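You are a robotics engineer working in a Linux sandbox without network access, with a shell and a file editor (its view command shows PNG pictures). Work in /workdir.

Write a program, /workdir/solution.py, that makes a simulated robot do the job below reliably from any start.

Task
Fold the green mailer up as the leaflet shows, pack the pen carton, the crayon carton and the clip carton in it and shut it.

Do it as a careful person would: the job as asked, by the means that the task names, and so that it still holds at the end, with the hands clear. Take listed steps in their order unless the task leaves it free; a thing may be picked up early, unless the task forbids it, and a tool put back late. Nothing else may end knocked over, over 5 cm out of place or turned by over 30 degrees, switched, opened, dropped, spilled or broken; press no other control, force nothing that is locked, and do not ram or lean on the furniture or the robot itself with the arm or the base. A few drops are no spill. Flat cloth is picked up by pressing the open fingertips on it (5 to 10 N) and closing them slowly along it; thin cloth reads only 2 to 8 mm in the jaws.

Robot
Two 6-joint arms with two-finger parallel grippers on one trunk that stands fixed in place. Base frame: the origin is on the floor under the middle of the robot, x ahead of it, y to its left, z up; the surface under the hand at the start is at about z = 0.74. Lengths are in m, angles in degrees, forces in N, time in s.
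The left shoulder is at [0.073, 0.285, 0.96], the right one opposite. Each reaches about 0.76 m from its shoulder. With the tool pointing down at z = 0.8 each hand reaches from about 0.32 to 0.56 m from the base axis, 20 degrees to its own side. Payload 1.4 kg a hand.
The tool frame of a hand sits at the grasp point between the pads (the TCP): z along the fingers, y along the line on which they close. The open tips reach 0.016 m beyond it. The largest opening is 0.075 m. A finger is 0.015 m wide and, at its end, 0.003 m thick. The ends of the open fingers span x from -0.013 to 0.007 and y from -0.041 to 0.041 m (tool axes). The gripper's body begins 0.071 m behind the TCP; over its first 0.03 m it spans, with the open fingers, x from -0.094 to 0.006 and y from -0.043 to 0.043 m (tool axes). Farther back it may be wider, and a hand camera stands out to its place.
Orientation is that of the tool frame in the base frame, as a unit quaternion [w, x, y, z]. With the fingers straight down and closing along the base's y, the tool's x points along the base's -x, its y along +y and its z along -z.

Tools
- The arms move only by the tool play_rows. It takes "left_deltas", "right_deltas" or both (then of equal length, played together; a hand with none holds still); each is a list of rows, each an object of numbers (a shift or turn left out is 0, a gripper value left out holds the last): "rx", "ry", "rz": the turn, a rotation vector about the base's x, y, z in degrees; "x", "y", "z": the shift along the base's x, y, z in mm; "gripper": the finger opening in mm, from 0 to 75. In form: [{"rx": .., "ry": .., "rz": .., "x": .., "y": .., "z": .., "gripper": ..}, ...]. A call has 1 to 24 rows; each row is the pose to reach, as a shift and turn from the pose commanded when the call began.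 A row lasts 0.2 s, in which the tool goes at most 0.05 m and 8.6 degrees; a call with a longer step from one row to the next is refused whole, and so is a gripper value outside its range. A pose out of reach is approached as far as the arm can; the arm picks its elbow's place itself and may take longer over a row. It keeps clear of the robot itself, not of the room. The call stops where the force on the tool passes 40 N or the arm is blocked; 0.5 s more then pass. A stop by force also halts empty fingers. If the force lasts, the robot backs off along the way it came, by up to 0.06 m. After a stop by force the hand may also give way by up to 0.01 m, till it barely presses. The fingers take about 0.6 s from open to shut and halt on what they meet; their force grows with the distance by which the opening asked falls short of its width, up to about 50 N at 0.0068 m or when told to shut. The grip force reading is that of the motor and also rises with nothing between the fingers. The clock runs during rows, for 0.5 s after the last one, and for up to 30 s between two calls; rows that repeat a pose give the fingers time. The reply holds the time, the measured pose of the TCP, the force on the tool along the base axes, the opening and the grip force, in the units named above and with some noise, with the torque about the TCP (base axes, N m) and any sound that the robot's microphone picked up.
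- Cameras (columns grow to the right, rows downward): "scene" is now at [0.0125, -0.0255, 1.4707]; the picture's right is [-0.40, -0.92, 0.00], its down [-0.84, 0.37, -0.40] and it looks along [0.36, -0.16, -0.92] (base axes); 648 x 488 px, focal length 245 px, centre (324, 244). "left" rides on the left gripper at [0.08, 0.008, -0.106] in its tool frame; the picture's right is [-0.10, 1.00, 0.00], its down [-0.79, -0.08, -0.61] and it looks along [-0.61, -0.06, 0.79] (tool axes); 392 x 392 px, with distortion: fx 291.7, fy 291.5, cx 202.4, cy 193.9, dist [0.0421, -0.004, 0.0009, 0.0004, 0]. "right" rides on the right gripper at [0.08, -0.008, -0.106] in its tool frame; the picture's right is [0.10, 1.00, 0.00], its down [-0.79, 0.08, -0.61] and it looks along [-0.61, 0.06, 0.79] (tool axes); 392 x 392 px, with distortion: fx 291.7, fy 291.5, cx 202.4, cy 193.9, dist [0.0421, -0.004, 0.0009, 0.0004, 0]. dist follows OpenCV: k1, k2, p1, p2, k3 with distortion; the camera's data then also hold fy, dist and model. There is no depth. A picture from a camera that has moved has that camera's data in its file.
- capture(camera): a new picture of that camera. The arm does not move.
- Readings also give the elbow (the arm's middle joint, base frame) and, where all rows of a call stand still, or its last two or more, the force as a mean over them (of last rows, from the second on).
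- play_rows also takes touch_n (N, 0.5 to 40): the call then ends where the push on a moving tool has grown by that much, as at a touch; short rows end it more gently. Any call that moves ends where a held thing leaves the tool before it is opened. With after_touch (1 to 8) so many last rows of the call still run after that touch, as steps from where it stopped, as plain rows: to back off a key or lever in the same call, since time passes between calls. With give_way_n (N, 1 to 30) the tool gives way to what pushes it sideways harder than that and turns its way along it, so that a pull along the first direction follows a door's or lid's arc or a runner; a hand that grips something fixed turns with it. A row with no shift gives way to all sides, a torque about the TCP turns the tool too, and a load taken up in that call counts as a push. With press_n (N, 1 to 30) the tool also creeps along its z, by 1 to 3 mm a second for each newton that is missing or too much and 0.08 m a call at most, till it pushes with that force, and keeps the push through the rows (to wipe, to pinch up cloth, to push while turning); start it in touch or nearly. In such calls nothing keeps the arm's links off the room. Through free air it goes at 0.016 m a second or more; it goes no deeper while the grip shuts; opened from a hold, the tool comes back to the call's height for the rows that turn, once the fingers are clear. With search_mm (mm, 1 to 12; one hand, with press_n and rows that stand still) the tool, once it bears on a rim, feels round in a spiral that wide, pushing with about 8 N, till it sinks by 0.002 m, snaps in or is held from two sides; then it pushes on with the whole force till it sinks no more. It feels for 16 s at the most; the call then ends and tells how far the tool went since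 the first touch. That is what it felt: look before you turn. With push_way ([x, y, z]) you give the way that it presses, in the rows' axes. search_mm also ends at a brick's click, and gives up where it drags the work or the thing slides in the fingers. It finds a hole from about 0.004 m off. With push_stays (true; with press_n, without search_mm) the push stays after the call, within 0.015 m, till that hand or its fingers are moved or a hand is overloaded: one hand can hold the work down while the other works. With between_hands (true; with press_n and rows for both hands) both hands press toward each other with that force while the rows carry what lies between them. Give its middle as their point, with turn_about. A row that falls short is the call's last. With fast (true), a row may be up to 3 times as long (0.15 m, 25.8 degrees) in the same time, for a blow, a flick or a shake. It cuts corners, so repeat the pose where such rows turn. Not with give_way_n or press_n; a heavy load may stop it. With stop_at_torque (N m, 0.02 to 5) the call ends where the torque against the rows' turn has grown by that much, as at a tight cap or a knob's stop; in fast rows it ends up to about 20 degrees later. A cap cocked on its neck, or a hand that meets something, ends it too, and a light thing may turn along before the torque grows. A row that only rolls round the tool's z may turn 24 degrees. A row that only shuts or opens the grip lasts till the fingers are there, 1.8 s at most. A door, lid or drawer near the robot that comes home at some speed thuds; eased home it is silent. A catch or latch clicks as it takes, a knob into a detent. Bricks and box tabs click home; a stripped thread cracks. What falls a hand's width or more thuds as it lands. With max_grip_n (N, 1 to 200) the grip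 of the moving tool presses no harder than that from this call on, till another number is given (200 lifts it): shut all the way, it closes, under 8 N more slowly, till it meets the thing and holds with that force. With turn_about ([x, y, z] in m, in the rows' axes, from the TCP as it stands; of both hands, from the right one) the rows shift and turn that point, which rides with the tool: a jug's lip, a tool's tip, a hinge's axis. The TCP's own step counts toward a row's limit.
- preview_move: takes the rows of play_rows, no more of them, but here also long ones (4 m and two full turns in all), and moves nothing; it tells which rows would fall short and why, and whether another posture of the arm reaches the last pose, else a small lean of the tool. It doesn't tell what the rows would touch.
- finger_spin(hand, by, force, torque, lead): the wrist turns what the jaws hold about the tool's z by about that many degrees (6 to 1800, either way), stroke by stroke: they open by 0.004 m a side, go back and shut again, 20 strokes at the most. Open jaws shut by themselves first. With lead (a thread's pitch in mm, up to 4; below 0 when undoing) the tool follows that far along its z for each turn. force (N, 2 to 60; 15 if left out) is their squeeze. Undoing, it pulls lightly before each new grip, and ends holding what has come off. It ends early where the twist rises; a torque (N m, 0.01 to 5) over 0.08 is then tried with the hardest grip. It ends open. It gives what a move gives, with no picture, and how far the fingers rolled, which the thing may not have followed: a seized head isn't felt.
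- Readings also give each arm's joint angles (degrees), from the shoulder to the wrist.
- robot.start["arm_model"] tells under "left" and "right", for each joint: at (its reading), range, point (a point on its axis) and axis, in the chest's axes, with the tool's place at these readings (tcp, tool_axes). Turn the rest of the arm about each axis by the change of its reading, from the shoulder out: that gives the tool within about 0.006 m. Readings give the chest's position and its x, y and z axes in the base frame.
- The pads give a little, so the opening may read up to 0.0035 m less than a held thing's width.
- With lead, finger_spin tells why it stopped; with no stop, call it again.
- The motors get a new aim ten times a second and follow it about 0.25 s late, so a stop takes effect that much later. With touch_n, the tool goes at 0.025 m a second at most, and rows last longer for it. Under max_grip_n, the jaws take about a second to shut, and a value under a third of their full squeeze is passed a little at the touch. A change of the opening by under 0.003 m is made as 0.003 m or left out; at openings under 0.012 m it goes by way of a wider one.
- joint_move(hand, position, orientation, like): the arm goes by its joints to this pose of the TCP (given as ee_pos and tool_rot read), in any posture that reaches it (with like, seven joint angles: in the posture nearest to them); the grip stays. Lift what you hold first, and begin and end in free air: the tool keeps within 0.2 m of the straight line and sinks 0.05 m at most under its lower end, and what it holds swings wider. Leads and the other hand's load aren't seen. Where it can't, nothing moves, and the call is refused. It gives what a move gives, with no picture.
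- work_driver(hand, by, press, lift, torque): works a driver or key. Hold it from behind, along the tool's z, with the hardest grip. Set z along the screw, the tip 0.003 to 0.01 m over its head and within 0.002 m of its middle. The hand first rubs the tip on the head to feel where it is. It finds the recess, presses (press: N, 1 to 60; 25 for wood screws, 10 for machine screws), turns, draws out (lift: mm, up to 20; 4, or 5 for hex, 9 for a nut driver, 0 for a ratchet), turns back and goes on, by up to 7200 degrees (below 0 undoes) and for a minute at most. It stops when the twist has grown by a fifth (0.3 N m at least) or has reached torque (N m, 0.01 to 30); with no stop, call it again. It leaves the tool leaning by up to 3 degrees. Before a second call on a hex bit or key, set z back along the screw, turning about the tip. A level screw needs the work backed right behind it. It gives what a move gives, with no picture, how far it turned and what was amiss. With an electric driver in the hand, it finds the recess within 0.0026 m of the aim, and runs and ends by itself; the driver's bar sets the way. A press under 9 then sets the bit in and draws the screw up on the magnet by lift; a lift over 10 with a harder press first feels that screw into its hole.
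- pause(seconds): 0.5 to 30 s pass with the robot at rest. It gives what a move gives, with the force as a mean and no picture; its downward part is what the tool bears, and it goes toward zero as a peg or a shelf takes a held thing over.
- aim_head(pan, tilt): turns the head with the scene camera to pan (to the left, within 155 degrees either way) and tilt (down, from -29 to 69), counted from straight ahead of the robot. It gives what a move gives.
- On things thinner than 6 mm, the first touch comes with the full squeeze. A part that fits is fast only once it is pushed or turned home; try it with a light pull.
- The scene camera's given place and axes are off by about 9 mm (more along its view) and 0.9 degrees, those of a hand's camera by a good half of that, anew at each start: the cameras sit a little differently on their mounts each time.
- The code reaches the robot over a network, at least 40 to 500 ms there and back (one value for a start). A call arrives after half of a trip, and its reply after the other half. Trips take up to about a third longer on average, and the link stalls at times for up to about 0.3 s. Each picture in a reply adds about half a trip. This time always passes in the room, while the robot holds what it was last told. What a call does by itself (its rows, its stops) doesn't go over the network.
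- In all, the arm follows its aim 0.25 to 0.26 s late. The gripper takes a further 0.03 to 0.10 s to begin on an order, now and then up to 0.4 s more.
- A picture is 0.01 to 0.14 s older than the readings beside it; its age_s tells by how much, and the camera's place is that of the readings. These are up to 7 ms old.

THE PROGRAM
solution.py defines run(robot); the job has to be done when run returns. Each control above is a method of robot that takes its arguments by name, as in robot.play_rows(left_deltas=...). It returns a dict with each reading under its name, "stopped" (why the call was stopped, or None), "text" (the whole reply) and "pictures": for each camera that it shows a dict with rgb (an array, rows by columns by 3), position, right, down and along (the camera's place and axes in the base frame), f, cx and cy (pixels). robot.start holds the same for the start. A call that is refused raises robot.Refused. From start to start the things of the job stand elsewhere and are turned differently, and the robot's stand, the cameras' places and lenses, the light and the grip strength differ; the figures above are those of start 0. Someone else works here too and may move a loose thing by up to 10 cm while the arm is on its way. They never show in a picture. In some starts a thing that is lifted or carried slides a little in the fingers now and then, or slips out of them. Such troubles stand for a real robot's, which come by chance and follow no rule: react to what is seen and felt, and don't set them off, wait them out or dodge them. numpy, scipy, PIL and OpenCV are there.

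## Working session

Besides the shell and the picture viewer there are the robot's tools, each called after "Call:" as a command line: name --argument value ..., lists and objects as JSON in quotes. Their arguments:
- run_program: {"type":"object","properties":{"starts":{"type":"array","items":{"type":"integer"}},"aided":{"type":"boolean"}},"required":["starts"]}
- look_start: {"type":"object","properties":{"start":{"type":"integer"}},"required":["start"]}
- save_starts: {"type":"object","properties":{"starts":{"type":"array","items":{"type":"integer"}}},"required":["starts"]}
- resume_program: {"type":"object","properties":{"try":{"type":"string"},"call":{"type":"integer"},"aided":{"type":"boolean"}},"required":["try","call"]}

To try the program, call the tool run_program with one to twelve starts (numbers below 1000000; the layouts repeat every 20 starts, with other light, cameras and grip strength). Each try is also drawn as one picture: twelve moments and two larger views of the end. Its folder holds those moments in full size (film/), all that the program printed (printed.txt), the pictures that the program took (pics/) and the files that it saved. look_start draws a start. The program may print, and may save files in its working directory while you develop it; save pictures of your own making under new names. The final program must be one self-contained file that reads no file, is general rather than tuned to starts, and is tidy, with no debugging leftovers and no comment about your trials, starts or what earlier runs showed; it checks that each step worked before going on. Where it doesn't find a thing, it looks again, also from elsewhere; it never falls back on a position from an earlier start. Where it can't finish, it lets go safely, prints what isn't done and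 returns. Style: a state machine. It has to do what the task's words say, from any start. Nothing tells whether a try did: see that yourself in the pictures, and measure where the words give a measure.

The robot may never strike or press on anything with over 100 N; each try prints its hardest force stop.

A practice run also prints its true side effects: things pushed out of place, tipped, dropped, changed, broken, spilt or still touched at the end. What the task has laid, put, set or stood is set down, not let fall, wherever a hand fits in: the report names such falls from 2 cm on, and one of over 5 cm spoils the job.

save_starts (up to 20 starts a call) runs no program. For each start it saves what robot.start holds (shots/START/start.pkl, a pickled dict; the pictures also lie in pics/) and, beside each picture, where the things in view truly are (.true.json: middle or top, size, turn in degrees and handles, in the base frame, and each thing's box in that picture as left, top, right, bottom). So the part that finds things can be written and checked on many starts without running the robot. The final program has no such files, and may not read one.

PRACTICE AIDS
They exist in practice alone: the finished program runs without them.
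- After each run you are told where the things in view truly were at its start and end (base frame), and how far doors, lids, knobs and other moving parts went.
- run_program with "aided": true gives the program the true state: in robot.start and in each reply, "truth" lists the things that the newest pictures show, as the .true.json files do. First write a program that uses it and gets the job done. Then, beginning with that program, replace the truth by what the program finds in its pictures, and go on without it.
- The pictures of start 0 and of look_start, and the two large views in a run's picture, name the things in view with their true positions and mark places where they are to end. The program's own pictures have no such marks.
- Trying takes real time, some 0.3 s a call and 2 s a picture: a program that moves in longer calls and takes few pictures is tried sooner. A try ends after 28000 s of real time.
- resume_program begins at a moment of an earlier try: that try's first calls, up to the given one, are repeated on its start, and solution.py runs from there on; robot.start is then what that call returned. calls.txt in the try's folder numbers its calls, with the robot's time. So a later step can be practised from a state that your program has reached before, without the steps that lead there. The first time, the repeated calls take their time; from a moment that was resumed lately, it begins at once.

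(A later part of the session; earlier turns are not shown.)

```bash
cd /workdir && cat src/c_sight.py
```

```text
# -------------------------------------------------------------------- seeing

class View:
    """One picture, with the pose of its camera as last estimated."""

    def __init__(self, name, picture, joints):
        self.name, self.joints = name, joints
        self.rgb = cv2.GaussianBlur(np.asarray(picture['rgb'], np.float32), (0, 0), 0.6)
        self.focal = vec(picture['f'], picture.get('fy', picture['f']))
        self.centre = vec(picture['cx'], picture['cy'])
        self.k1, self.k2 = picture['dist'][:2] if 'dist' in picture else (0, 0)
        axes = np.c_[picture['right'], picture['down'], picture['along']]
        self.given = Rotation.from_matrix(axes).as_matrix(), 1000 * vec(*picture['position'])
        self.R, self.eye = self.given
        self.slack = np.zeros(6)
        r, g, b = self.rgb.transpose(2, 0, 1)
        self.light = (r + g + b) / 3
        self.green = (g - (2 * r + b) / 3) / (r + g + b + 20)

    def project(self, points):
        local = (points - self.eye) @ self.R
        xy = local[..., :2] / np.maximum(local[..., 2:], 1)
        r2 = np.minimum((xy ** 2).sum(-1, keepdims=True), 3)
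        return xy * (1 + self.k1 * r2 + self.k2 * r2 ** 2) * self.focal + self.centre

    def rays(self, pixels):
        bent = xy = (pixels - self.centre) / self.focal
        for _ in range(3):
            r2 = np.minimum((xy ** 2).sum(-1, keepdims=True), 3)
            xy = bent / (1 + self.k1 * r2 + self.k2 * r2 ** 2)
        return np.concatenate([xy, np.ones_like(xy[..., :1])], -1) @ self.R.T

    def inside(self, pixels, margin=0):
        size = vec(*self.light.shape[::-1])
        return ((pixels > margin) & (pixels < size - 1 - margin)).all(-1)

    @staticmethod
    def sample(image, pixels):
        return map_coordinates(image, [pixels[..., 1], pixels[..., 0]], order=1, mode='nearest')


class Sight:
    """Joint estimate of the cameras' and arms' errors and of the mailer's state.

    The mailer's outline is matched to the pictures. That calibrates the robot
    while the blank lies flat, and afterwards tracks its pose and its creases.
    """
    SCENE, POSE, FOLDS = slice(0, 6), slice(30, 33), slice(33, 33 + len(HINGES))
    JOINTS = {'left': slice(6, 12), 'right': slice(18, 24)}
    MOUNT = {'left': slice(12, 18), 'right': slice(24, 30)}
    SLACK = np.r_[[1.5] * 3, np.radians([0.4] * 3)]
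    GREEN = 0.045

    def __init__(self, start):
        arm = np.r_[np.radians([1.2, 3, 3, 3.5, 2, 2.5]), [5] * 3, np.radians([0.5] * 3)]
        spread = np.r_[[8] * 3, np.radians([0.7] * 3), arm, arm, 1, 1, 0.01, [0.05] * len(HINGES)]
        self.x, self.cov = np.zeros(len(spread)), np.diag(spread ** 2)
        self.mount = {}
        for hand in HANDS:
            R_cam, eye = View(hand, start['pictures'][hand], None).given
            p, R = read_pose(start, hand)
            self.mount[hand] = R.T @ R_cam, R.T @ (eye - p)

    @property
    def pose(self):
        return self.x[self.POSE]

    @property
    def angles(self):
        return dict(zip(HINGES, self.x[self.FOLDS]))

    def shape(self):
        return Shape(self.pose, self.angles)

    def offsets(self, hand):
        return self.x[self.JOINTS[hand]]

    def reset(self, index, value, spread):
        self.x[index] = value
        self.cov[index, :] = self.cov[:, index] = 0
        self.cov[index, index] = spread ** 2

    def expect(self, angles, spread):
        for name, angle in angles.items():
            self.reset(self.FOLDS.start + HINGES.index(name), angle, spread)

    def loosen(self, pose):
        for i, spread in enumerate((15, 15, 0.1)):
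            self.reset(self.POSE.start + i, pose[i], spread)

    def view(self, name, picture, joints):
        """A View, with the joint angles that belong to a hand camera's given pose."""
        view = View(name, picture, dict(joints))
        if name in HANDS:
            R = view.given[0] @ self.mount[name][0].T
            view.joints[name] = inverse(name, view.given[1] - R @ self.mount[name][1], R, joints[name])[0]
        self.place(view)
        return view

    def place(self, view):
        """Set the view's camera pose; return its twists by state and by slack."""
        twists = np.zeros((len(self.x), 6))
        if view.name == 'scene':
            e = self.x[self.SCENE]
            view.R, view.eye = spin(e[3:]) @ view.given[0], view.given[1] + e[:3]
            twists[self.SCENE] = np.vstack([twist_along(np.eye(3)), twist_about(np.eye(3), view.eye)])
            return twists, np.zeros((6, 6))
        hand, e = view.name, self.x[self.MOUNT[view.name]]
        p, R, points, axes = forward(hand, view.joints[hand] + self.offsets(hand))
        p, R = p + view.slack[:3], spin(view.slack[3:]) @ R
        view.R, view.eye = R @ spin(e[3:]) @ self.mount[hand][0], p + R @ (self.mount[hand][1] + e[:3])
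        view.tool = p, R
        twists[self.JOINTS[hand]] = twist_about(axes, points)
        twists[self.MOUNT[hand]] = np.vstack([twist_along(R.T), twist_about(R.T, view.eye)])
        return twists, np.vstack([twist_along(np.eye(3)), twist_about(np.eye(3), p)])

    def hidden(self, view):
        """Mask of the pixels in which the arms may stand."""
        mask = np.zeros(view.light.shape, np.uint8)
        for hand in HANDS:
            if hand == view.name:
                continue
            p, R, joints, _ = forward(hand, view.joints[hand] + self.offsets(hand))
            links = [(joints[1], joints[2], 55), (joints[2], joints[3], 50), (joints[3], joints[4], 45),
                     (joints[4], p + R @ vec(-44, 0, -85), 52), (p + R @ vec(-30, 0, -60), p, 22),
                     (p + R @ vec(0, 0, -100), p + R @ vec(80, 0, -106), 18)]
            for a, b, radius in links:
                for point in np.linspace(a, b, 14):
                    depth = (point - view.eye) @ view.R[:, 2]
                    if depth > 60:
                        at = np.clip(view.project(point), -2000, 2000).astype(int)
                        cv2.circle(mask, tuple(at.tolist()), int(view.focal[0] * radius / depth), 1, -1)
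        return mask

    # -- matching the outline

    def match(self, view, shape, reach):
        """Look for the outline within `reach` mm of where the shape puts it.

        Gives, per edge point found: its panel, the miss in px, and the miss's
        gradient by a twist of that point.
        """
        points, out, normal = shape.edges()
        pixels = view.project(points)
        depth = (points - view.eye) @ view.R[:, 2]
        tangent = unit(view.project(points + np.cross(normal, out)) - pixels)
        across = tangent @ vec([0, 1], [-1, 0])
        slope = np.stack([((view.project(points + e) - pixels) * across).sum(1) for e in np.eye(3)], 1)
        sign = np.sign((slope * out).sum(1))[:, None]
        across, slope = across * sign, slope * sign
        lean = (slope * normal).sum(1)
        points = points + normal * np.sign(lean)[:, None] * BOARD / 2
        pixels, rim = view.project(points), np.abs(lean) * BOARD
        keep = np.flatnonzero(view.inside(pixels, 4) & (depth > 60))
        keep = keep[view.mask[pixels[keep, 1].astype(int), pixels[keep, 0].astype(int)] == 0]
        for px in (1.5, 4):
            keep = keep[shape.hit(view.eye, view.rays(pixels[keep] + px * across[keep]))[0] < 0]
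        keep = keep[shape.hit(view.eye, view.rays(pixels[keep] - (rim[keep, None] + 2) * across[keep]))[0] >= 0]
        if not len(keep):
            return np.zeros(0, int), np.zeros(0), np.zeros((0, 6)), 0
        limit = np.clip(reach * view.focal[0] / depth[keep], 2, 40)
        steps = np.arange(-np.ceil(limit.max()) - 1, limit.max() + 1.5, 0.5)
        line = pixels[keep, None] + steps[None, :, None] * across[keep, None]

        def along(image, shift):
            return view.sample(image, line + np.reshape(shift, (-1, 1, 1)) * across[keep, None])
        rise = along(view.light, 0.6) - along(view.light, -0.6)
        plausible = ((along(view.green, -2 - rim[keep]) > self.GREEN) & (along(view.green, 2) < self.GREEN)
                     & (np.abs(steps) <= limit[:, None]) & view.inside(line, 3))
        best = np.clip(np.argmax(rise * plausible, 1), 1, len(steps) - 2)
        rows = np.arange(len(keep))
        a, b, c = (rise[rows, best + k] for k in (-1, 0, 1))
        found = plausible[rows, best] & (b > 5) & (b >= a) & (b >= c)
        miss = steps[best] + 0.25 * (a - c) / np.minimum(a - 2 * b + c, -1e-6)
        wrench = np.hstack([slope, np.cross(points, slope)])[keep]
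        return EDGE_PANEL[keep][found], miss[found], wrench[found], len(keep)

    def fit(self, views, reaches=(14, 10, 7, 5, 4, 3, 3)):
        """Update the estimate from these views; gives the share of outline that fits."""
        n, prior = len(self.x), self.x.copy()
        weight = np.zeros((n + 6 * len(views),) * 2)
        weight[:n, :n] = np.linalg.inv(self.cov)
        weight[n:, n:] = np.diag(np.tile(self.SLACK, len(views)) ** -2)
        for view in views:
            self.place(view)
            view.mask = self.hidden(view)
        for reach in reaches:
            shape = self.shape()
            pose_twists, fold_twists = shape.twists()
            H = weight.copy()
            g = weight @ np.r_[prior - self.x, -np.ravel([v.slack for v in views])]
            fitting = sought = 0
            for k, view in enumerate(views):
                twists, slack_twists = self.place(view)
                panel, miss, wrench, count = self.match(view, shape, reach)
                J = np.zeros((len(miss), len(H)))
                J[:, :n] = -wrench @ twists.T
                J[:, n + 6 * k:n + 6 * k + 6] = -wrench @ slack_twists.T
                J[:, self.POSE] = wrench @ pose_twists.T
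                J[:, self.FOLDS] = wrench @ fold_twists.T * CARRIERS[panel]
                scale = np.maximum(np.linalg.norm(wrench[:, :3], axis=1) * reach / 4, 0.4)
                w = 1 / (1 + (miss / scale) ** 2) / (2 * scale) ** 2
                H += J.T @ (J * w[:, None])
                g += J.T @ (w * miss)
                view.fitting = fitting_here = int((np.abs(miss) < 2 * scale).sum())
                view.sought = count
                fitting, sought = fitting + fitting_here, sought + count
            step = np.linalg.solve(H, g)
            self.x += step[:n]
            for k, view in enumerate(views):
                view.slack += step[n + 6 * k:n + 6 * k + 6]
        self.cov = np.linalg.inv(H)[:n, :n]
        for view in views:
            self.place(view)
        return fitting / max(sought, 30)

    def search(self, view, yaws, cell=4.0):
        """Coarse pose of the mailer, by laying its outline over the table's green."""
        xs, ys = np.meshgrid(np.arange(-100, 1000, cell), np.arange(-700, 700, cell), indexing='ij')
        grid = np.stack([xs, ys, np.full_like(xs, TABLE_Z)], -1)
        pixels = view.project(grid)
        light, green = view.sample(view.light, pixels), view.sample(view.green, pixels) > self.GREEN
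        seen = view.inside(pixels) & (view.sample(self.hidden(view), pixels) == 0)
        bare = ~green & (light > 0.6 * np.percentile(light[seen], 85))
        evidence = np.float32(seen * (green * 1.0 - bare))
        rays, pad, best = grid.reshape(-1, 3) - view.eye, 60, (-np.inf, None)
        for yaw in yaws:
            cover = Shape((*self.pose[:2], yaw), self.angles).hit(view.eye, rays)[0] >= 0
            score = cv2.matchTemplate(np.pad(evidence, pad), np.float32(cover.reshape(xs.shape)), cv2.TM_CCORR)
            shift = (vec(*np.unravel_index(score.argmax(), score.shape)) - pad) * cell
            best = max(best, (score.max() / cover.sum(), vec(*self.pose[:2] + shift, yaw)), key=lambda b: b[0])
        return best

    def fit_fingertips(self, hand, views, opening):
        """Correct a hand camera's mount by where its own fingertips show."""
        view = views[0]
        image = np.median([v.rgb[..., 1] for v in views], 0)
        self.place(view)
        tips = np.array([view.tool[0] + view.tool[1] @ vec(5, s * (opening / 2 + 1.5), 16) for s in (-1, 1)])
        seen = [find_fingertip(image, guess) for guess in view.project(tips)]
        if any(pixel is None for pixel in seen):
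            return False
        prior, part = self.x.copy(), self.MOUNT[hand]
        for _ in range(3):
            twists = self.place(view)[0][part]
            J = np.zeros((4, len(self.x)))
            for i, tw in enumerate(twists):
                moved = tips - 1e-3 * (tw[:3] + np.cross(tw[3:], tips))
                J[:, part.start + i] = (view.project(moved) - view.project(tips)).ravel() / 1e-3
            miss = (seen - view.project(tips)).ravel() + J @ (self.x - prior)
            gain = self.cov @ J.T @ np.linalg.inv(J @ self.cov @ J.T + 0.6 ** 2 * np.eye(4))
            self.x = prior + gain @ miss
        self.cov -= gain @ J @ self.cov
        return True


def find_fingertip(image, guess, half=34):
    """The upper end of the dark finger near a guessed pixel, or None."""
    x0, y0 = np.round(guess).astype(int) - half
    window = cv2.resize(np.float32(image[y0:y0 + 2 * half + 12, x0:x0 + 2 * half]), None, fx=4, fy=4)
    ground, finger = np.median(window[:half * 2]), np.percentile(window, 4)
    _, labels, stats, _ = cv2.connectedComponentsWithStats(np.uint8(window < (ground + finger) / 2))
    rooted = [i for i in np.unique(labels[-1]) if i and stats[i, cv2.CC_STAT_TOP] > 0]
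    if not rooted or ground - finger < 15:
        return None
    rows, cols = np.nonzero(labels == max(rooted, key=lambda i: stats[i, cv2.CC_STAT_AREA]))
    top = rows < rows.min() + 8
    return vec(x0, y0) + (vec(cols[top].mean(), rows.min()) + 0.5) / 4 - 0.5
```

```bash
cd /workdir && cat src/d_hands.py src/e_steps.py dev/harness.py dev/mk2.py dev/x1.py dev/viz.py dev/show.py
```

```text
# -------------------------------------------------------------------- moving

class Goal:
    """Where a fingertip is to be (mailer frame), and the force it is to exert.

    finger: 0 for the point between the tips, +1 or -1 for the pad of the finger
    on that side of the tool's y.
    """

    def __init__(self, tip, axes, grip, finger=0, force=(0, 0, 0)):
        self.tip, self.axes, self.grip = vec(*tip), axes, grip
        self.finger, self.force = finger, vec(*force)


class Arm:
    """What one arm was last told: q without, and cmd with the give of its joints."""

    def __init__(self, hand, reply):
        self.hand, self.grip = hand, 1000 * reply[hand + '_gripper_width']
        self.restart(reply)

    def restart(self, reply):
        self.q = read_joints(reply, self.hand)
        self.cmd = read_pose(reply, self.hand)
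        self.force, self.drag = np.zeros(3), np.zeros(6)

    def order(self, q, push):
        """Joint command that reaches q against friction and the joint torques push."""
        self.drag = np.clip(self.drag + (q - self.q) / np.radians(0.25), -1, 1)
        self.q = q
        return np.clip(q + self.drag * JOINT_DRAG + push / JOINT_STIFFNESS, JOINT_MIN, JOINT_MAX)


class Hands:
    """Both arms, moved in the mailer's frame with the calibration applied."""
    ROW_S = 0.2
    MAX_GIVE = 27.0

    def __init__(self, robot, sight):
        self.robot, self.sight, self.reply = robot, sight, robot.start
        self.arms = {hand: Arm(hand, robot.start) for hand in HANDS}
        self.sounds = []

    def joints(self):
        return {hand: read_joints(self.reply, hand) for hand in HANDS}

    def frame(self):
        return vec(*self.sight.pose[:2], TABLE_Z), spin(UP * self.sight.pose[2])

    def tool(self, hand, planned=False):
        """The TCP and the tool's axes in the mailer's frame."""
        q = self.arms[hand].q if planned else read_joints(self.reply, hand)
        p, R = forward(hand, q + self.sight.offsets(hand))[:2]
        origin, axes = self.frame()
        return axes.T @ (p - origin), axes.T @ R

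    def tip(self, hand, finger=0):
        p, R = self.tool(hand)
        return p + R @ (TIP + vec(0, finger * self.opening(hand) / 2, 0))

    def opening(self, hand):
        return 1000 * self.reply[hand + '_gripper_width']

    def solve(self, hand, tip, R, point, q):
        origin, axes = self.frame()
        offsets = self.sight.offsets(hand)
        q, miss = inverse(hand, origin + axes @ (tip - R @ point), axes @ R, q + offsets)
        if miss > 3:
            raise Trouble(f'the {hand} hand cannot reach {np.round(tip)}: {np.degrees(q).round()}')
        return q - offsets

    def posture(self, hand, goal):
        point = TIP + vec(0, goal.finger * goal.grip / 2, 0)
        seed = np.radians([20, 35, 85, 60, 90, 0])
        return self.solve(hand, goal.tip, goal.axes, point, seed)

    def torques(self, hand, q, point, force):
        """Joint torques of a force at this point of the tool, limited by the arm's give."""
        p, R, points, axes = forward(hand, q)
        J = np.cross(axes, p + R @ point - points)
        push = J @ self.frame()[1] @ force
        give = abs((J.T @ (push / JOINT_STIFFNESS))[2])
        return push * min(1, self.MAX_GIVE / max(give, 1e-6))

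    @staticmethod
    def fractions(count, last):
        """Shares of a leg at which its rows lie; the last leg ends gently."""
        shares = list(np.arange(1, count + 1) / count)
        return shares[:-1] + [1 - 0.4 / count, 1 - 0.1 / count, 1] if last and count > 1 else shares

    def move(self, speed=120, rate=30, options=None, **paths):
        """Straight legs through the goals; both hands' legs run in step."""
        paths = {h: [g] if isinstance(g, Goal) else g for h, g in paths.items()}
        legs = len(next(iter(paths.values())))
        saved = {h: dict(vars(self.arms[h])) for h in paths}
        rows = {h: [] for h in paths}
        try:
            for k in range(legs):
                starts, count = {}, 1
                for hand, goals in paths.items():
                    goal, arm = goals[k], self.arms[hand]
                    p, R = self.tool(hand, planned=True)
                    tip = p + R @ (TIP + vec(0, goal.finger * arm.grip / 2, 0))
                    swing = rotvec(goal.axes @ R.T)
                    starts[hand] = tip, R, swing, arm.grip, arm.force
                    count = max(count, np.linalg.norm(goal.tip - tip) / speed / self.ROW_S,
                                np.degrees(np.linalg.norm(swing)) / rate / self.ROW_S,
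                                np.linalg.norm(goal.force - arm.force) / 6)
                for t in self.fractions(int(np.ceil(count - 0.05)), k == legs - 1):
                    for hand, goals in paths.items():
                        goal, arm = goals[k], self.arms[hand]
                        tip, R, swing, grip, force = starts[hand]
                        arm.grip, arm.force = grip + t * (goal.grip - grip), force + t * (goal.force - force)
                        point = TIP + vec(0, goal.finger * arm.grip / 2, 0)
                        q = self.solve(hand, tip + t * (goal.tip - tip), spin(swing * t) @ R, point, arm.q)
                        rows[hand].append((arm.order(q, self.torques(hand, q, point, arm.force)), arm.grip))
        except Trouble:
            for hand in paths:
                vars(self.arms[hand]).update(saved[hand])
            raise
        return self.play(rows, options)

    def swing(self, **paths):
        """Through free air to the goals, by the shortest way of the joints."""
        paths = {h: [g] if isinstance(g, Goal) else g for h, g in paths.items()}
        targets = {h: [self.posture(h, goal) for goal in goals] for h, goals in paths.items()}
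        legs = len(next(iter(paths.values())))
        rows = {h: [] for h in paths}
        for k in range(legs):
            starts, count = {h: self.arms[h].q for h in paths}, 1
            for hand in paths:
                poses = [forward(hand, q)[:2] for q in np.linspace(starts[hand], targets[hand][k], 7)]
                count = max(count, *(6 * self.step_size(a, b) / 0.85 for a, b in zip(poses, poses[1:])))
            for t in self.fractions(int(np.ceil(count)), k == legs - 1):
                for hand in paths:
                    arm = self.arms[hand]
                    arm.grip, arm.force = paths[hand][k].grip, np.zeros(3)
                    q = starts[hand] + t * (targets[hand][k] - starts[hand])
                    rows[hand].append((arm.order(q, 0), arm.grip))
        return self.play(rows)

    @staticmethod
    def step_size(a, b):
        """A step between two poses as a share of the longest row allowed."""
        return max(np.linalg.norm(b[0] - a[0]) / 47, np.degrees(np.linalg.norm(rotvec(b[1] @ a[1].T))) / 8.2)

    def play(self, rows, options=None):
        """Play rows of (joint command, opening). False if the robot broke them off."""
        poses, last = {h: [] for h in rows}, {h: self.arms[h].cmd for h in rows}
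        for row in zip(*rows.values()):
            ends = {h: forward(h, q)[:2] for h, (q, _) in zip(rows, row)}
            parts = max(1, int(np.ceil(max(self.step_size(last[h], ends[h]) for h in rows))))
            for h, (_, grip) in zip(rows, row):
                (p, R), swing = last[h], rotvec(ends[h][1] @ last[h][1].T)
                poses[h] += [(p + t * (ends[h][0] - p), spin(swing * t) @ R, grip)
                             for t in np.arange(1, parts + 1) / parts]
            last = ends
        total = len(next(iter(poses.values())))
        for chunk in np.array_split(np.arange(total), int(np.ceil(total / 24))):
            deltas = {}
            for hand in rows:
                arm, deltas[hand + '_deltas'] = self.arms[hand], []
                for p, R, grip in (poses[hand][i] for i in chunk):
                    values = np.r_[p - arm.cmd[0], np.degrees(rotvec(R @ arm.cmd[1].T)), np.clip(grip, 0, 75)]
                    deltas[hand + '_deltas'].append(
                        dict(zip(('x', 'y', 'z', 'rx', 'ry', 'rz', 'gripper'), values.tolist())))
                arm.cmd = poses[hand][chunk[-1]][:2]
            self.reply = self.robot.play_rows(**deltas, **(options or {}))
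            self.sounds += [str(v) for k, v in self.reply.items() if 'sound' in k or 'heard' in k]
            if self.reply['stopped'] or any('out of reach' in key for key in self.reply):
                for hand in rows:
                    self.arms[hand].restart(self.reply)
                return False
        return True


# ------------------------------------------------------------------- the job

def mirrored(hand, u, out, z):
    """A point `out` mm from the middle line toward this hand's side."""
    return vec(u, SIDE[hand] * out, z)


def lean(hand, yaw, ahead, inward):
    """Tool axes as given for the right hand, mirrored for the left one."""
    return aim(-SIDE[hand] * yaw, ahead, -SIDE[hand] * inward)


def rest_angle(bent):
    """Where a crease springs back to after it was bent this far."""
    return np.sign(bent) * 0.575 * max(abs(bent) - 12, 0)


class Job:
    def __init__(self, robot):
        self.robot = robot
        self.sight = Sight(robot.start)
        self.hands = Hands(robot, self.sight)

    def picture(self, camera):
        picture = self.robot.capture(camera=camera)['pictures'][camera]
        return self.sight.view(camera, picture, self.hands.joints())

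    def look(self, cameras=('scene',), expect=None, spread=8):
        self.sight.loosen(self.sight.pose.copy())
        self.sight.expect(expect or {}, spread)
        return self.sight.fit([self.picture(c) for c in cameras])

    def park(self):
        self.hands.swing(**{h: Goal(mirrored(h, -40, 260, 170), lean(h, 70, 0, 30), 75) for h in HANDS})

    def survey(self):
        self.sight.loosen((330, -40, 0))
        self.hands.reply = self.robot.aim_head(pan=0, tilt=62)
        self.hands.swing(**{h: Goal(mirrored(h, -40, 330, 200), lean(h, 70, 0, 20), 75) for h in HANDS})
        view = self.picture('scene')
        score, pose = self.sight.search(view, np.radians(np.arange(-32, 33, 4)))
        self.sight.loosen(pose)
        self.sight.fit([view])

    def calibrate(self):
        stations = [((-20, 190, 150), (0, 0, 15)), ((130, 130, 70), (0, 25, 10)), ((10, 230, 60), (0, 0, 10)),
                    ((0, 130, 120), (0, 10, 50)), ((30, 150, 90), (-70, 0, 45)), ((-60, 130, 60), (90, 10, 10)),
                    ((0, 150, 70), (80, 10, 30))]
        shots = []
        for place, tilt in stations:
            self.hands.swing(**{h: Goal(mirrored(h, *place), lean(h, *tilt), 75) for h in HANDS})
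            shots.append([self.picture(h) for h in HANDS])
        for k, hand in enumerate(HANDS):
            self.sight.fit_fingertips(hand, [views[k] for views in shots], self.hands.opening(hand))
        self.sight.fit(shots[0], (30, 25, 20, 14, 10, 7, 5, 4, 3))
        for views in shots[1:]:
            self.sight.fit(views)

    def hold(self, hand, u, out, tilt, force=22):
        axes = lean(hand, *tilt)
        self.hands.swing(**{hand: Goal(mirrored(hand, u, out, 110), axes, 0)})
        self.hands.move(**{hand: [Goal(mirrored(hand, u, out, 20), axes, 0), Goal(mirrored(hand, u, out, 8), axes, 0),
                                  Goal(mirrored(hand, u, out, 3), axes, 0),
                                  Goal(mirrored(hand, u, out, 3), axes, 0, force=-force * UP)]})

    def lift(self, hand, height=110):
        p, R = self.hands.tool(hand, planned=True)
        tip, grip = p + R @ TIP, self.hands.arms[hand].grip
        self.hands.move(**{hand: [Goal(tip, R, grip), Goal(tip + 8 * UP, R, grip), Goal((*tip[:2], height), R, grip)]})

    def peel(self, hand, edge, inward, length, axes, grip, top=45, push=5.5):
        edge, d = vec(*edge, 0), vec(*inward, 0)
        finger = -int(np.sign(axes[:, 1] @ d))

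        def at(tip, force=(0, 0, 0)):
            return Goal(tip, axes, grip, finger, force)
        self.hands.move(**{hand: [at(edge - 12 * d + 40 * UP), at(edge - 9 * d + 12 * UP), at(edge - 8 * d + 4 * UP),
                                  at(edge - 8 * d, -3 * UP), at(edge - 8 * d, -3 * UP)]
                           + [at(edge, push * d - 3 * UP)] * 3})
        self.note('engaged', hand, finger)
        path = []
        for t in np.radians(np.arange(7.5, top + 1, 7.5)):
            out, up = -d * np.cos(t) + UP * np.sin(t), d * np.sin(t) + UP * np.cos(t)
            path.append(at(edge + length * d + length * out, -push * out + 2 * up))
        self.hands.move(**{hand: path})
        self.note('peeled', hand, finger)
        self.hands.move(**{hand: [at(path[-1].tip), at(edge - 15 * d + path[-1].tip[2] * UP)]}, speed=80)


import pickle
np.set_printoptions(precision=1,suppress=True,linewidth=170)
class Count:
    def __init__(s,r): s.r=r;s.n=0;s.start=r.start;s.Refused=r.Refused;s.truth={};s.log=[]
    def __getattr__(s,k):
        def f(**kw):
            s.n+=1;r=getattr(s.r,k)(**kw)
            if k=='capture':
                for t in r.get('truth',[]): s.truth[t['name'].replace('green mailer ','')]=t
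            elif k!='preview_move':
                s.truth={}
                odd={a:b for a,b in r.items() if a not in s.start and 'allow' not in a and 'mean' not in a and a not in('truth','stops so far','stopped','text','pictures')}
                if odd: print('  !!',s.n,str(odd)[:230])
            return r
        return f
AB=lambda n:''.join(w[0] for w in n.split()) if n!='lid' else 'lid'
class Dev(Job):
    states={};shots=[];verbose=True
    def ckpt(s,name):
        d={k:v for k,v in vars(s).items() if k not in('robot','sight','hands')}
        s.states[name]=pickle.dumps(dict(n=s.robot.n,sight=vars(s.sight),arms={h:vars(a) for h,a in s.hands.arms.items()},reply=dict(s.hands.reply,pictures=None,truth=None),job=d))
        pickle.dump(s.states,open('states.pkl','wb'))
    def picture(s,c):
        r=s.robot.capture(camera=c);p=r['pictures'][c];j=s.hands.joints()
        s.shots.append(dict(n=s.robot.n,name=c,pic=p,joints=j,truth=r.get('truth'),x=s.sight.x.copy(),cov=s.sight.cov.copy(),mount=s.sight.mount,grip={h:s.hands.opening(h) for h in HANDS}))
        return s.sight.view(c,p,j)
    def tr(s): return {n:t['now'] for n,t in s.robot.truth.items() if 'now' in t}
    def tline(s):
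        b=s.robot.truth.get('green mailer')
        return ' '.join(f'{AB(n)}={a:.0f}' for n,a in sorted(s.tr().items()) if abs(a)>1.5)+(f" @{b['centre'][0]*1000:.0f},{b['centre'][1]*1000:.0f},{b['yaw']+90:.0f}"+(f" tilt{b['tilt']}" if b['tilt'] else '') if b else '')
    def note(s,tag,hand,finger=0,cams=None):
        if not s.verbose: return
        for c in cams or (hand,): s.picture(c)
        print(tag,s.tline(),'|',hand[0],s.hands.tip(hand,finger),s.hands.frame()[1].T@s.hands.reply[hand+'_ft_force'],f'g{s.hands.opening(hand):.0f}')
    def tlook(s,tag,cams=('scene',)):
        "pose from the pictures, angles from the truth"
        V=[s.picture(c) for c in cams];s.sight.expect(s.tr(),0.5);s.sight.loosen(s.sight.pose.copy());f=s.sight.fit(V,(20,14,10,7,5,4,3,3))
        print(tag,s.tline(),'| est',s.sight.pose*[1,1,57.3],round(f,2))
def run(robot):
    r=Count(robot)
    if STATE:
        d=pickle.loads(STATE);r.n=d['n'];r.start=d['reply']
        j=Dev.__new__(Dev);j.robot=r;j.sight=Sight.__new__(Sight);vars(j.sight).update(d['sight']);j.hands=Hands(r,j.sight);vars(j).update(d['job'])
        for h in HANDS: vars(j.hands.arms[h]).update(d['arms'][h])
    else: j=Dev(r)
    try: job(j)
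    except Trouble as e: print('TROUBLE',e)
    finally: pickle.dump(j.shots,open('shots.pkl','wb'))
import sys,glob,pickle
a=sys.argv[1:]
src=''.join(open(f).read() for f in sorted(glob.glob('src/*.py'))+['dev/harness.py',f'dev/{a[0]}.py'])
st=None
if len(a)>1:
    run=glob.glob(f'runs/{a[1]}*')[0];st=pickle.load(open(run+'/states.pkl','rb'))[a[2]];print('resume',run.split('/')[1],pickle.loads(st)['n'])
open('solution.py','w').write(src+f'\nSTATE={st!r}\n')
def job(j):
    H=j.hands
    j.survey();j.calibrate();j.park();j.tlook('cal');j.ckpt('cal')
    j.hold('left',185,15,(80,30,20))
    H.swing(right=Goal((190,-165,80),lean('right',0,20,10),60,-1))
    j.tlook('held',('scene','right'));print(H.tip('left'),H.reply['left_ft_force'])
    j.peel('right',(194,-154.5),(0,1),62,lean('right',0,20,10),60)
    j.tlook('set',('scene','right'));j.ckpt('wing')
def overlay(S,v,k=2,crop=None):
    im=cv2.resize(np.uint8(np.clip(v.rgb,0,255)),None,fx=k,fy=k,interpolation=cv2.INTER_CUBIC)[:,:,::-1].copy()
    sh=S.shape();S.place(v);P,out,n=sh.edges()
    P=P+n*np.sign(((v.eye-P)*n).sum(1))[:,None]*1.5
    i,r=sh.hit(v.eye,unit(P-out-v.eye));vis=(r>np.linalg.norm(P-v.eye,axis=1)-8)&((P-v.eye)@v.R[:,2]>30)
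    for u in v.project(P[vis]):
        if abs(u).max()<2000: cv2.circle(im,tuple(np.int32((u+.5)*k*16-8).tolist()),16,(0,0,255),-1,cv2.LINE_AA,4)
    if v.name=='scene':
        c=(v.project(sh.origin+vec(30,0,50))*k).astype(int);r=int(v.focal[0]*.40*k)
        im=cv2.resize(cv2.getRectSubPix(im,(2*r,2*r),tuple(map(float,c))),(392*k,392*k))
    else: im=im[::-1,::-1]
    return im
def sheet(ims,cols,f='v/a.png',scale=1):
    while len(ims)%cols: ims.append(ims[0]*0)
    cv2.imwrite(f,cv2.resize(np.vstack([np.hstack(ims[i:i+cols]) for i in range(0,len(ims),cols)]),None,fx=scale,fy=scale,interpolation=cv2.INTER_AREA))
import sys,glob,json
from PIL import Image,ImageDraw
# show.py [run] [first] [last] : contact sheet of a run's pictures, scene cropped about the mailer
runs=sorted(glob.glob('runs/*'),key=lambda s:int(s.split('/')[1].split('_')[0]))
a=sys.argv[1:]
run=runs[-1] if not a or a[0]=='-' else glob.glob(f'runs/{a[0]}_*')[0]
fs=[f for f in sorted(glob.glob(run+'/pics/*.png')) if '/000_' not in f]
if len(a)>1: fs=eval('fs['+a[1]+']') if ':' in a[1] else [fs[int(i)] for i in a[1].split(',')]
import numpy as np
S=int(a[2]) if len(a)>2 else 440
cols=min(len(fs),max(1,1800//S));ims=[]
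for f in fs:
    im=Image.open(f).convert('RGB')
    if im.width==im.height: im=im.rotate(180)
    else:
        c=json.load(open(f.replace('.png','.json')));X=np.array([0.37,0,0.8])-c['position'];z=X@c['along']
        u=c['cx']+c['f']*(X@c['right'])/z;v=c['cy']+c['f']*(X@c['down'])/z;r=c['f']*0.36
        im=im.crop((int(u-r),int(v-r),int(u+r),int(v+r)))
    im=im.resize((S,S),Image.LANCZOS);ImageDraw.Draw(im).text((3,3),f.split('/')[-1],fill=(255,0,0));ims.append(im)
W=Image.new('RGB',(cols*S,((len(ims)+cols-1)//cols)*S))
for j,im in enumerate(ims): W.paste(im,((j%cols)*S,(j//cols)*S))
W.save('v/a.png');print(run,len(fs))
```

```bash
cd /workdir && ls runs/020_start8 runs/020_start8/film start0/pics v; cat runs/020_start8/calls.txt | tail -30; cat runs/020_start8/printed.txt
```

```text
runs/020_start8:
calls.txt
film
film.png
pics
printed.txt
shots.pkl
solution.py
states.pkl

runs/020_start8/film:
00_0s.png
01_5s.png
02_10s.png
03_15s.png
04_22s.png
05_29s.png
06_35s.png
07_42s.png
08_45s.png
09_50s.png
10_53s.png
11_53s.png

start0/pics:
000_left.json
000_left.png
000_right.json
000_right.png
000_scene.json
000_scene.png

v:
a.png
all0.png
all1.png
b.png
z0.png
10 15.1 s play_rows
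11 15.2 s capture
12 15.5 s capture
13 18.1 s play_rows
14 18.2 s capture
15 18.5 s capture
16 22.0 s play_rows
17 22.1 s capture
18 22.4 s capture
19 25.9 s play_rows
20 29.2 s play_rows
21 29.4 s capture
22 29.6 s capture
23 31.6 s play_rows
24 31.8 s capture
25 32.1 s capture
26 35.1 s play_rows
27 35.3 s capture
28 38.5 s play_rows
29 41.6 s play_rows
30 44.9 s play_rows
31 45.1 s capture
32 45.4 s capture
33 48.2 s play_rows
34 48.4 s capture
35 50.4 s play_rows
36 50.5 s capture
37 52.6 s play_rows
38 52.8 s capture
39 53.0 s capture
cal  @373,-47,4 | est [365.4 -38.2   5.9] 0.99
held  @373,-47,4 | est [366.3 -38.1   6. ] 0.96
[182.8  16.9   3.4] [-2.4, 1.0, 5.6]
engaged  @373,-46,4 | r [ 191.9 -148.8    3.5] [-4.6 -6.1  4.7] g60
peeled rlw=26 @372,-34,3 | r [ 190.  -133.5   33.1] [ 1.  -4.4 -1.3] g60
set rlw=7 @372,-34,3 | est [366.2 -24.4   5. ] 0.9
```

View /workdir/start0/pics/000_scene.png

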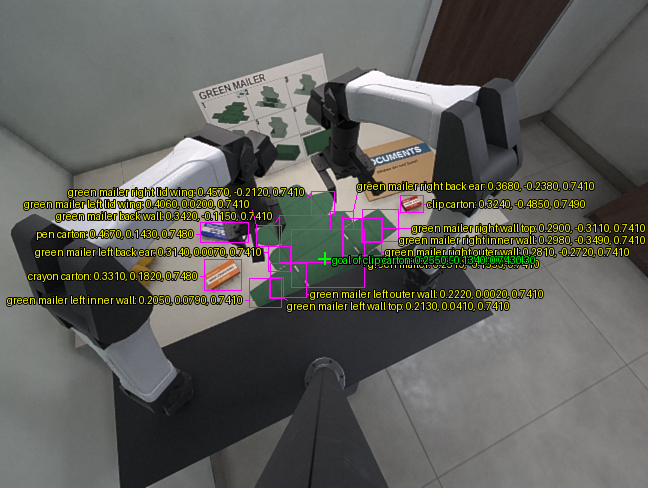

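```bash
cd /workdir && ls runs/020_start8/pics && python3 -c "
from PIL import Image
im=Image.open('runs/020_start8/pics/'+sorted(__import__('os').listdir('runs/020_start8/pics'))[-1].replace('.json','.png'));print(im.size)
" ; cat shots/8/pics/*scene*.true.json | head -c 5000; ls shots/8 shots/8/pics
```

```text
000_left.json
000_left.png
000_right.json
000_right.png
000_scene.json
000_scene.png
003_scene.json
003_scene.png
006_left.json
006_left.png
007_right.json
007_right.png
009_left.json
009_left.png
010_right.json
010_right.png
013_left.json
013_left.png
014_right.json
014_right.png
016_left.json
016_left.png
017_right.json
017_right.png
020_left.json
020_left.png
021_right.json
021_right.png
025_left.json
025_left.png
026_right.json
026_right.png
028_left.json
028_left.png
029_right.json
029_right.png
032_scene.json
032_scene.png
037_scene.json
037_scene.png
038_right.json
038_right.png
040_right.json
040_right.png
043_right.json
043_right.png
045_scene.json
045_scene.png
046_right.json
046_right.png
(392, 392)
{"time_s": 0.0, "things": [{"name": "green mailer", "centre": [0.373, -0.047, 0.741], "size": [0.206, 0.113, 0.003], "yaw": -86.0, "tilt": 0, "foot_top_z": [0.74, 0.743], "box": [299, 247, 380, 291]}, {"name": "pen carton", "centre": [0.566, 0.187, 0.748], "size": [0.15, 0.045, 0.016], "yaw": -64.0, "tilt": 0, "foot_top_z": [0.74, 0.756], "box": [230, 194, 284, 225]}, {"name": "green mailer inside", "top": [0.377, -0.047, 0.743], "size": [0.162, 0.086], "yaw": -86.0}, {"name": "crayon carton", "centre": [0.404, 0.281, 0.748], "size": [0.095, 0.052, 0.016], "yaw": -97.0, "tilt": 0, "foot_top_z": [0.74, 0.756], "box": [196, 246, 237, 269]}, {"name": "clip carton", "centre": [0.422, -0.38, 0.749], "size": [0.062, 0.04, 0.018], "yaw": -116.0, "tilt": 0, "foot_top_z":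 [0.74, 0.758], "box": [444, 239, 471, 262]}, {"name": "green mailer right front ear", "centre": [0.291, -0.179, 0.741], "handles": [[0.296, -0.197, 0.741]], "moves": "turns", "axis": [-1.0, -0.07, 0.0], "pivot": [0.287, -0.153, 0.741], "now": -0.0, "shut_open": [90.0, 0.0], "box": [379, 284, 403, 311]}, {"name": "green mailer front wall", "centre": [0.28, -0.054, 0.741], "moves": "turns", "axis": [-0.07, 1.0, 0.0], "pivot": [0.317, -0.051, 0.741], "now": 0.0, "shut_open": [90.0, 0.0], "box": [301, 285, 384, 319]}, {"name": "green mailer right outer wall", "centre": [0.383, -0.187, 0.741], "moves": "turns", "axis": [-1.0, -0.07, 0.0], "pivot": [0.38, -0.15, 0.741], "now": -0.0, "shut_open": [90.0, 0.0], "box": [372, 245, 407, 285]}, {"name": "green mailer right wall top", "centre": [0.386, -0.226, 0.741], "moves": "turns", "axis": [-1.0, -0.07, 0.0], "pivot": [0.386, -0.223, 0.741], "now": 0.0, "shut_open": [90.0, 0.0], "box": [398, 246, 409, 282]}, {"name": "green mailer right inner wall", "centre": [0.389, -0.265, 0.741], "handles": [[0.391, -0.294, 0.741]], "moves": "turns", "axis": [-1.0, -0.07, 0.0], "pivot": [0.386, -0.23, 0.741], "now": 0.0, "shut_open": [90.0, 0.0], "box": [401, 245, 435, 282]}, {"name": "green mailer right back ear", "centre": [0.473, -0.165, 0.741], "handles": [[0.471, -0.185, 0.741]], "moves": "turns", "axis": [-1.0, -0.07, 0.0], "pivot": [0.474, -0.14, 0.741], "now": 0.0, "shut_open": [90.0, 0.0], "box": [370, 226, 389, 247]}, {"name": "green mailer back wall", "centre": [0.466, -0.04, 0.741], "moves": "turns", "axis": [0.07, -1.0, 0.0], "pivot": [0.429, -0.043, 0.741], "now": -0.0, "shut_open": [90.0, 0.0], "box": [298, 226, 363, 252]}, {"name": "green mailer left front ear", "centre": [0.272, 0.071, 0.741], "handles": [[0.275, 0.091, 0.741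]], "moves": "turns", "axis": [1.0, 0.07, 0.0], "pivot": [0.272, 0.046, 0.741], "now": -0.0, "shut_open": [90.0, 0.0], "box": [281, 292, 303, 318]}, {"name": "green mailer left outer wall", "centre": [0.363, 0.093, 0.741], "moves": "turns", "axis": [1.0, 0.07, 0.0], "pivot": [0.365, 0.056, 0.741], "now": -0.0, "shut_open": [90.0, 0.0], "box": [272, 252, 300, 294]}, {"name": "green mailer right lid wing", "centre": [0.565, -0.152, 0.741], "handles": [[0.578, -0.18, 0.741]], "moves": "turns", "axis": [-1.0, -0.07, 0.0], "pivot": [0.562, -0.125, 0.741], "now": 0.0, "shut_open": [90.0, 0.0], "box": [369, 215, 374, 224]}, {"name": "green mailer left back ear", "centre": [0.455, 0.085, 0.741], "handles": [[0.45, 0.103, 0.741]], "moves": "turns", "axis": [1.0, 0.07, 0.0], "pivot": [0.459, 0.06, 0.741], "now": 0.0, "shut_open": [90.0, 0.0], "box": [281, 231, 300, 253]}]}shots/8:
pics
start.pkl

shots/8/pics:
000_left.json
000_left.png
000_left.true.json
000_right.json
000_right.png
000_right.true.json
000_scene.json
000_scene.png
000_scene.true.json
```

View /workdir/runs/020_start8/film.png

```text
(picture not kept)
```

```bash
cd /workdir && python3 - <<'E'
import json,glob,numpy as np
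P=np.load('dev/true_poses.npy')
for s in range(20):
    T={}
    for f in glob.glob(f'shots/{s}/pics/*.true.json'):
        for t in json.load(open(f))['things']: T[t['name']]=t
    m=P[s];o=f'{s:2d} M {m.round(3)} '
    for n in('pen','crayon','clip'):
        t=T.get(n+' carton')
        o+=f"| {n} {t['centre'][0]*1000:.0f},{t['centre'][1]*1000:.0f},{t['yaw']+90:.0f} " if t else f'| {n} -'
    print(o,[k for k in T if 'mailer' not in k and 'carton' not in k])
E
cat > dev/top.py <<'E'
import pickle,numpy as np,cv2
ims=[]
for s in range(20):
    p=pickle.load(open(f'shots/{s}/start.pkl','rb'))['pictures']['scene']
    xs,ys=np.meshgrid(np.arange(.9,.1,-.004),np.arange(.8,-.8,-.004),indexing='ij')
    X=np.stack([xs,ys,xs*0+.74],-1)-p['position'];z=X@p['along']
    im=cv2.remap(np.array(p['rgb']),np.float32(p['cx']+p['f']*(X@p['right'])/z),np.float32(p['cy']+p['f']*(X@p['down'])/z),cv2.INTER_LINEAR)[:,:,::-1].copy()
    cv2.putText(im,str(s),(3,15),0,.5,(0,0,255),2);cv2.circle(im,(200,int((.9-.35)/.004)),2,(0,0,255),-1);ims.append(im)
cv2.imwrite('v/a.png',np.vstack([np.hstack(ims[i:i+4]) for i in range(0,20,4)]))
E
python3 dev/top.py
```

```text
 0 M [ 0.251 -0.135  0.214] | pen 467,143,-36 | crayon 331,182,12 | clip 324,-485,0  []
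 1 M [ 0.28  -0.107  0.026] | pen 502,190,17 | crayon 330,230,-19 | clip 299,-440,1  []
 2 M [0.311 0.058 0.166] | pen 519,326,-26 | crayon 381,364,1 | clip 380,-290,3  []
 3 M [0.359 0.006 0.056] | pen 600,289,19 | crayon 398,340,10 | clip 422,-344,18  []
 4 M [0.368 0.064 0.094] | pen 607,337,25 | crayon 433,381,-10 | clip 434,-288,17  []
 5 M [ 0.351 -0.099 -0.016] | pen 555,154,-26 | crayon 366,229,-3 | clip 360,-447,6  []
 6 M [ 0.314 -0.077 -0.336] | pen 561,159,-26 | crayon 385,240,0 | clip 375,-431,2  []
 7 M [ 0.343 -0.058  0.033] | pen 587,240,-22 | crayon 410,269,-10 | clip 397,-392,11  []
 8 M [ 0.373 -0.047  0.073] | pen 566,187,26 | crayon 404,281,-7 | clip 422,-380,-26  []
 9 M [ 0.443 -0.155 -0.097] | pen 658,149,9 | crayon 446,180,-19 | clip 455,-490,0  ['yellow t-shirt']
10 M [ 0.284 -0.033  0.038] | pen 463,249,-29 | crayon 335,290,0 | clip 304,-386,3  []
11 M [ 0.285 -0.03  -0.044] | pen 497,201,-26 | crayon 335,290,0 | clip 306,-395,12  []
12 M [ 0.339 -0.076 -0.134] | pen 523,197,-7 | crayon 385,240,0 | clip 381,-432,5  []
13 M [0.344 0.01  0.001] | pen 496,235,-11 | crayon 382,333,-7 | clip 391,-336,29  []
14 M [ 0.297 -0.086 -0.273] | pen 503,195,-31 | crayon 379,233,-9 | clip 370,-437,-1  []
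15 M [ 0.338 -0.034  0.129] | pen 500,227,-25 | crayon 373,290,-4 | clip 347,-385,3  []
16 M [ 0.274  0.012 -0.314] | pen 460,256,16 | crayon 335,340,0 | clip 322,-337,-6  []
17 M [ 0.393 -0.078  0.005] | pen 544,161,-11 | crayon 435,240,0 | clip 405,-431,30  []
18 M [ 0.39  -0.095 -0.097] | pen 600,179,38 | crayon 480,226,1 | clip 448,-433,8  ['yellow t-shirt']
19 M [ 0.271 -0.072 -0.097] | pen 460,132,-26 | crayon 335,240,0 | clip 324,-437,0  []
```

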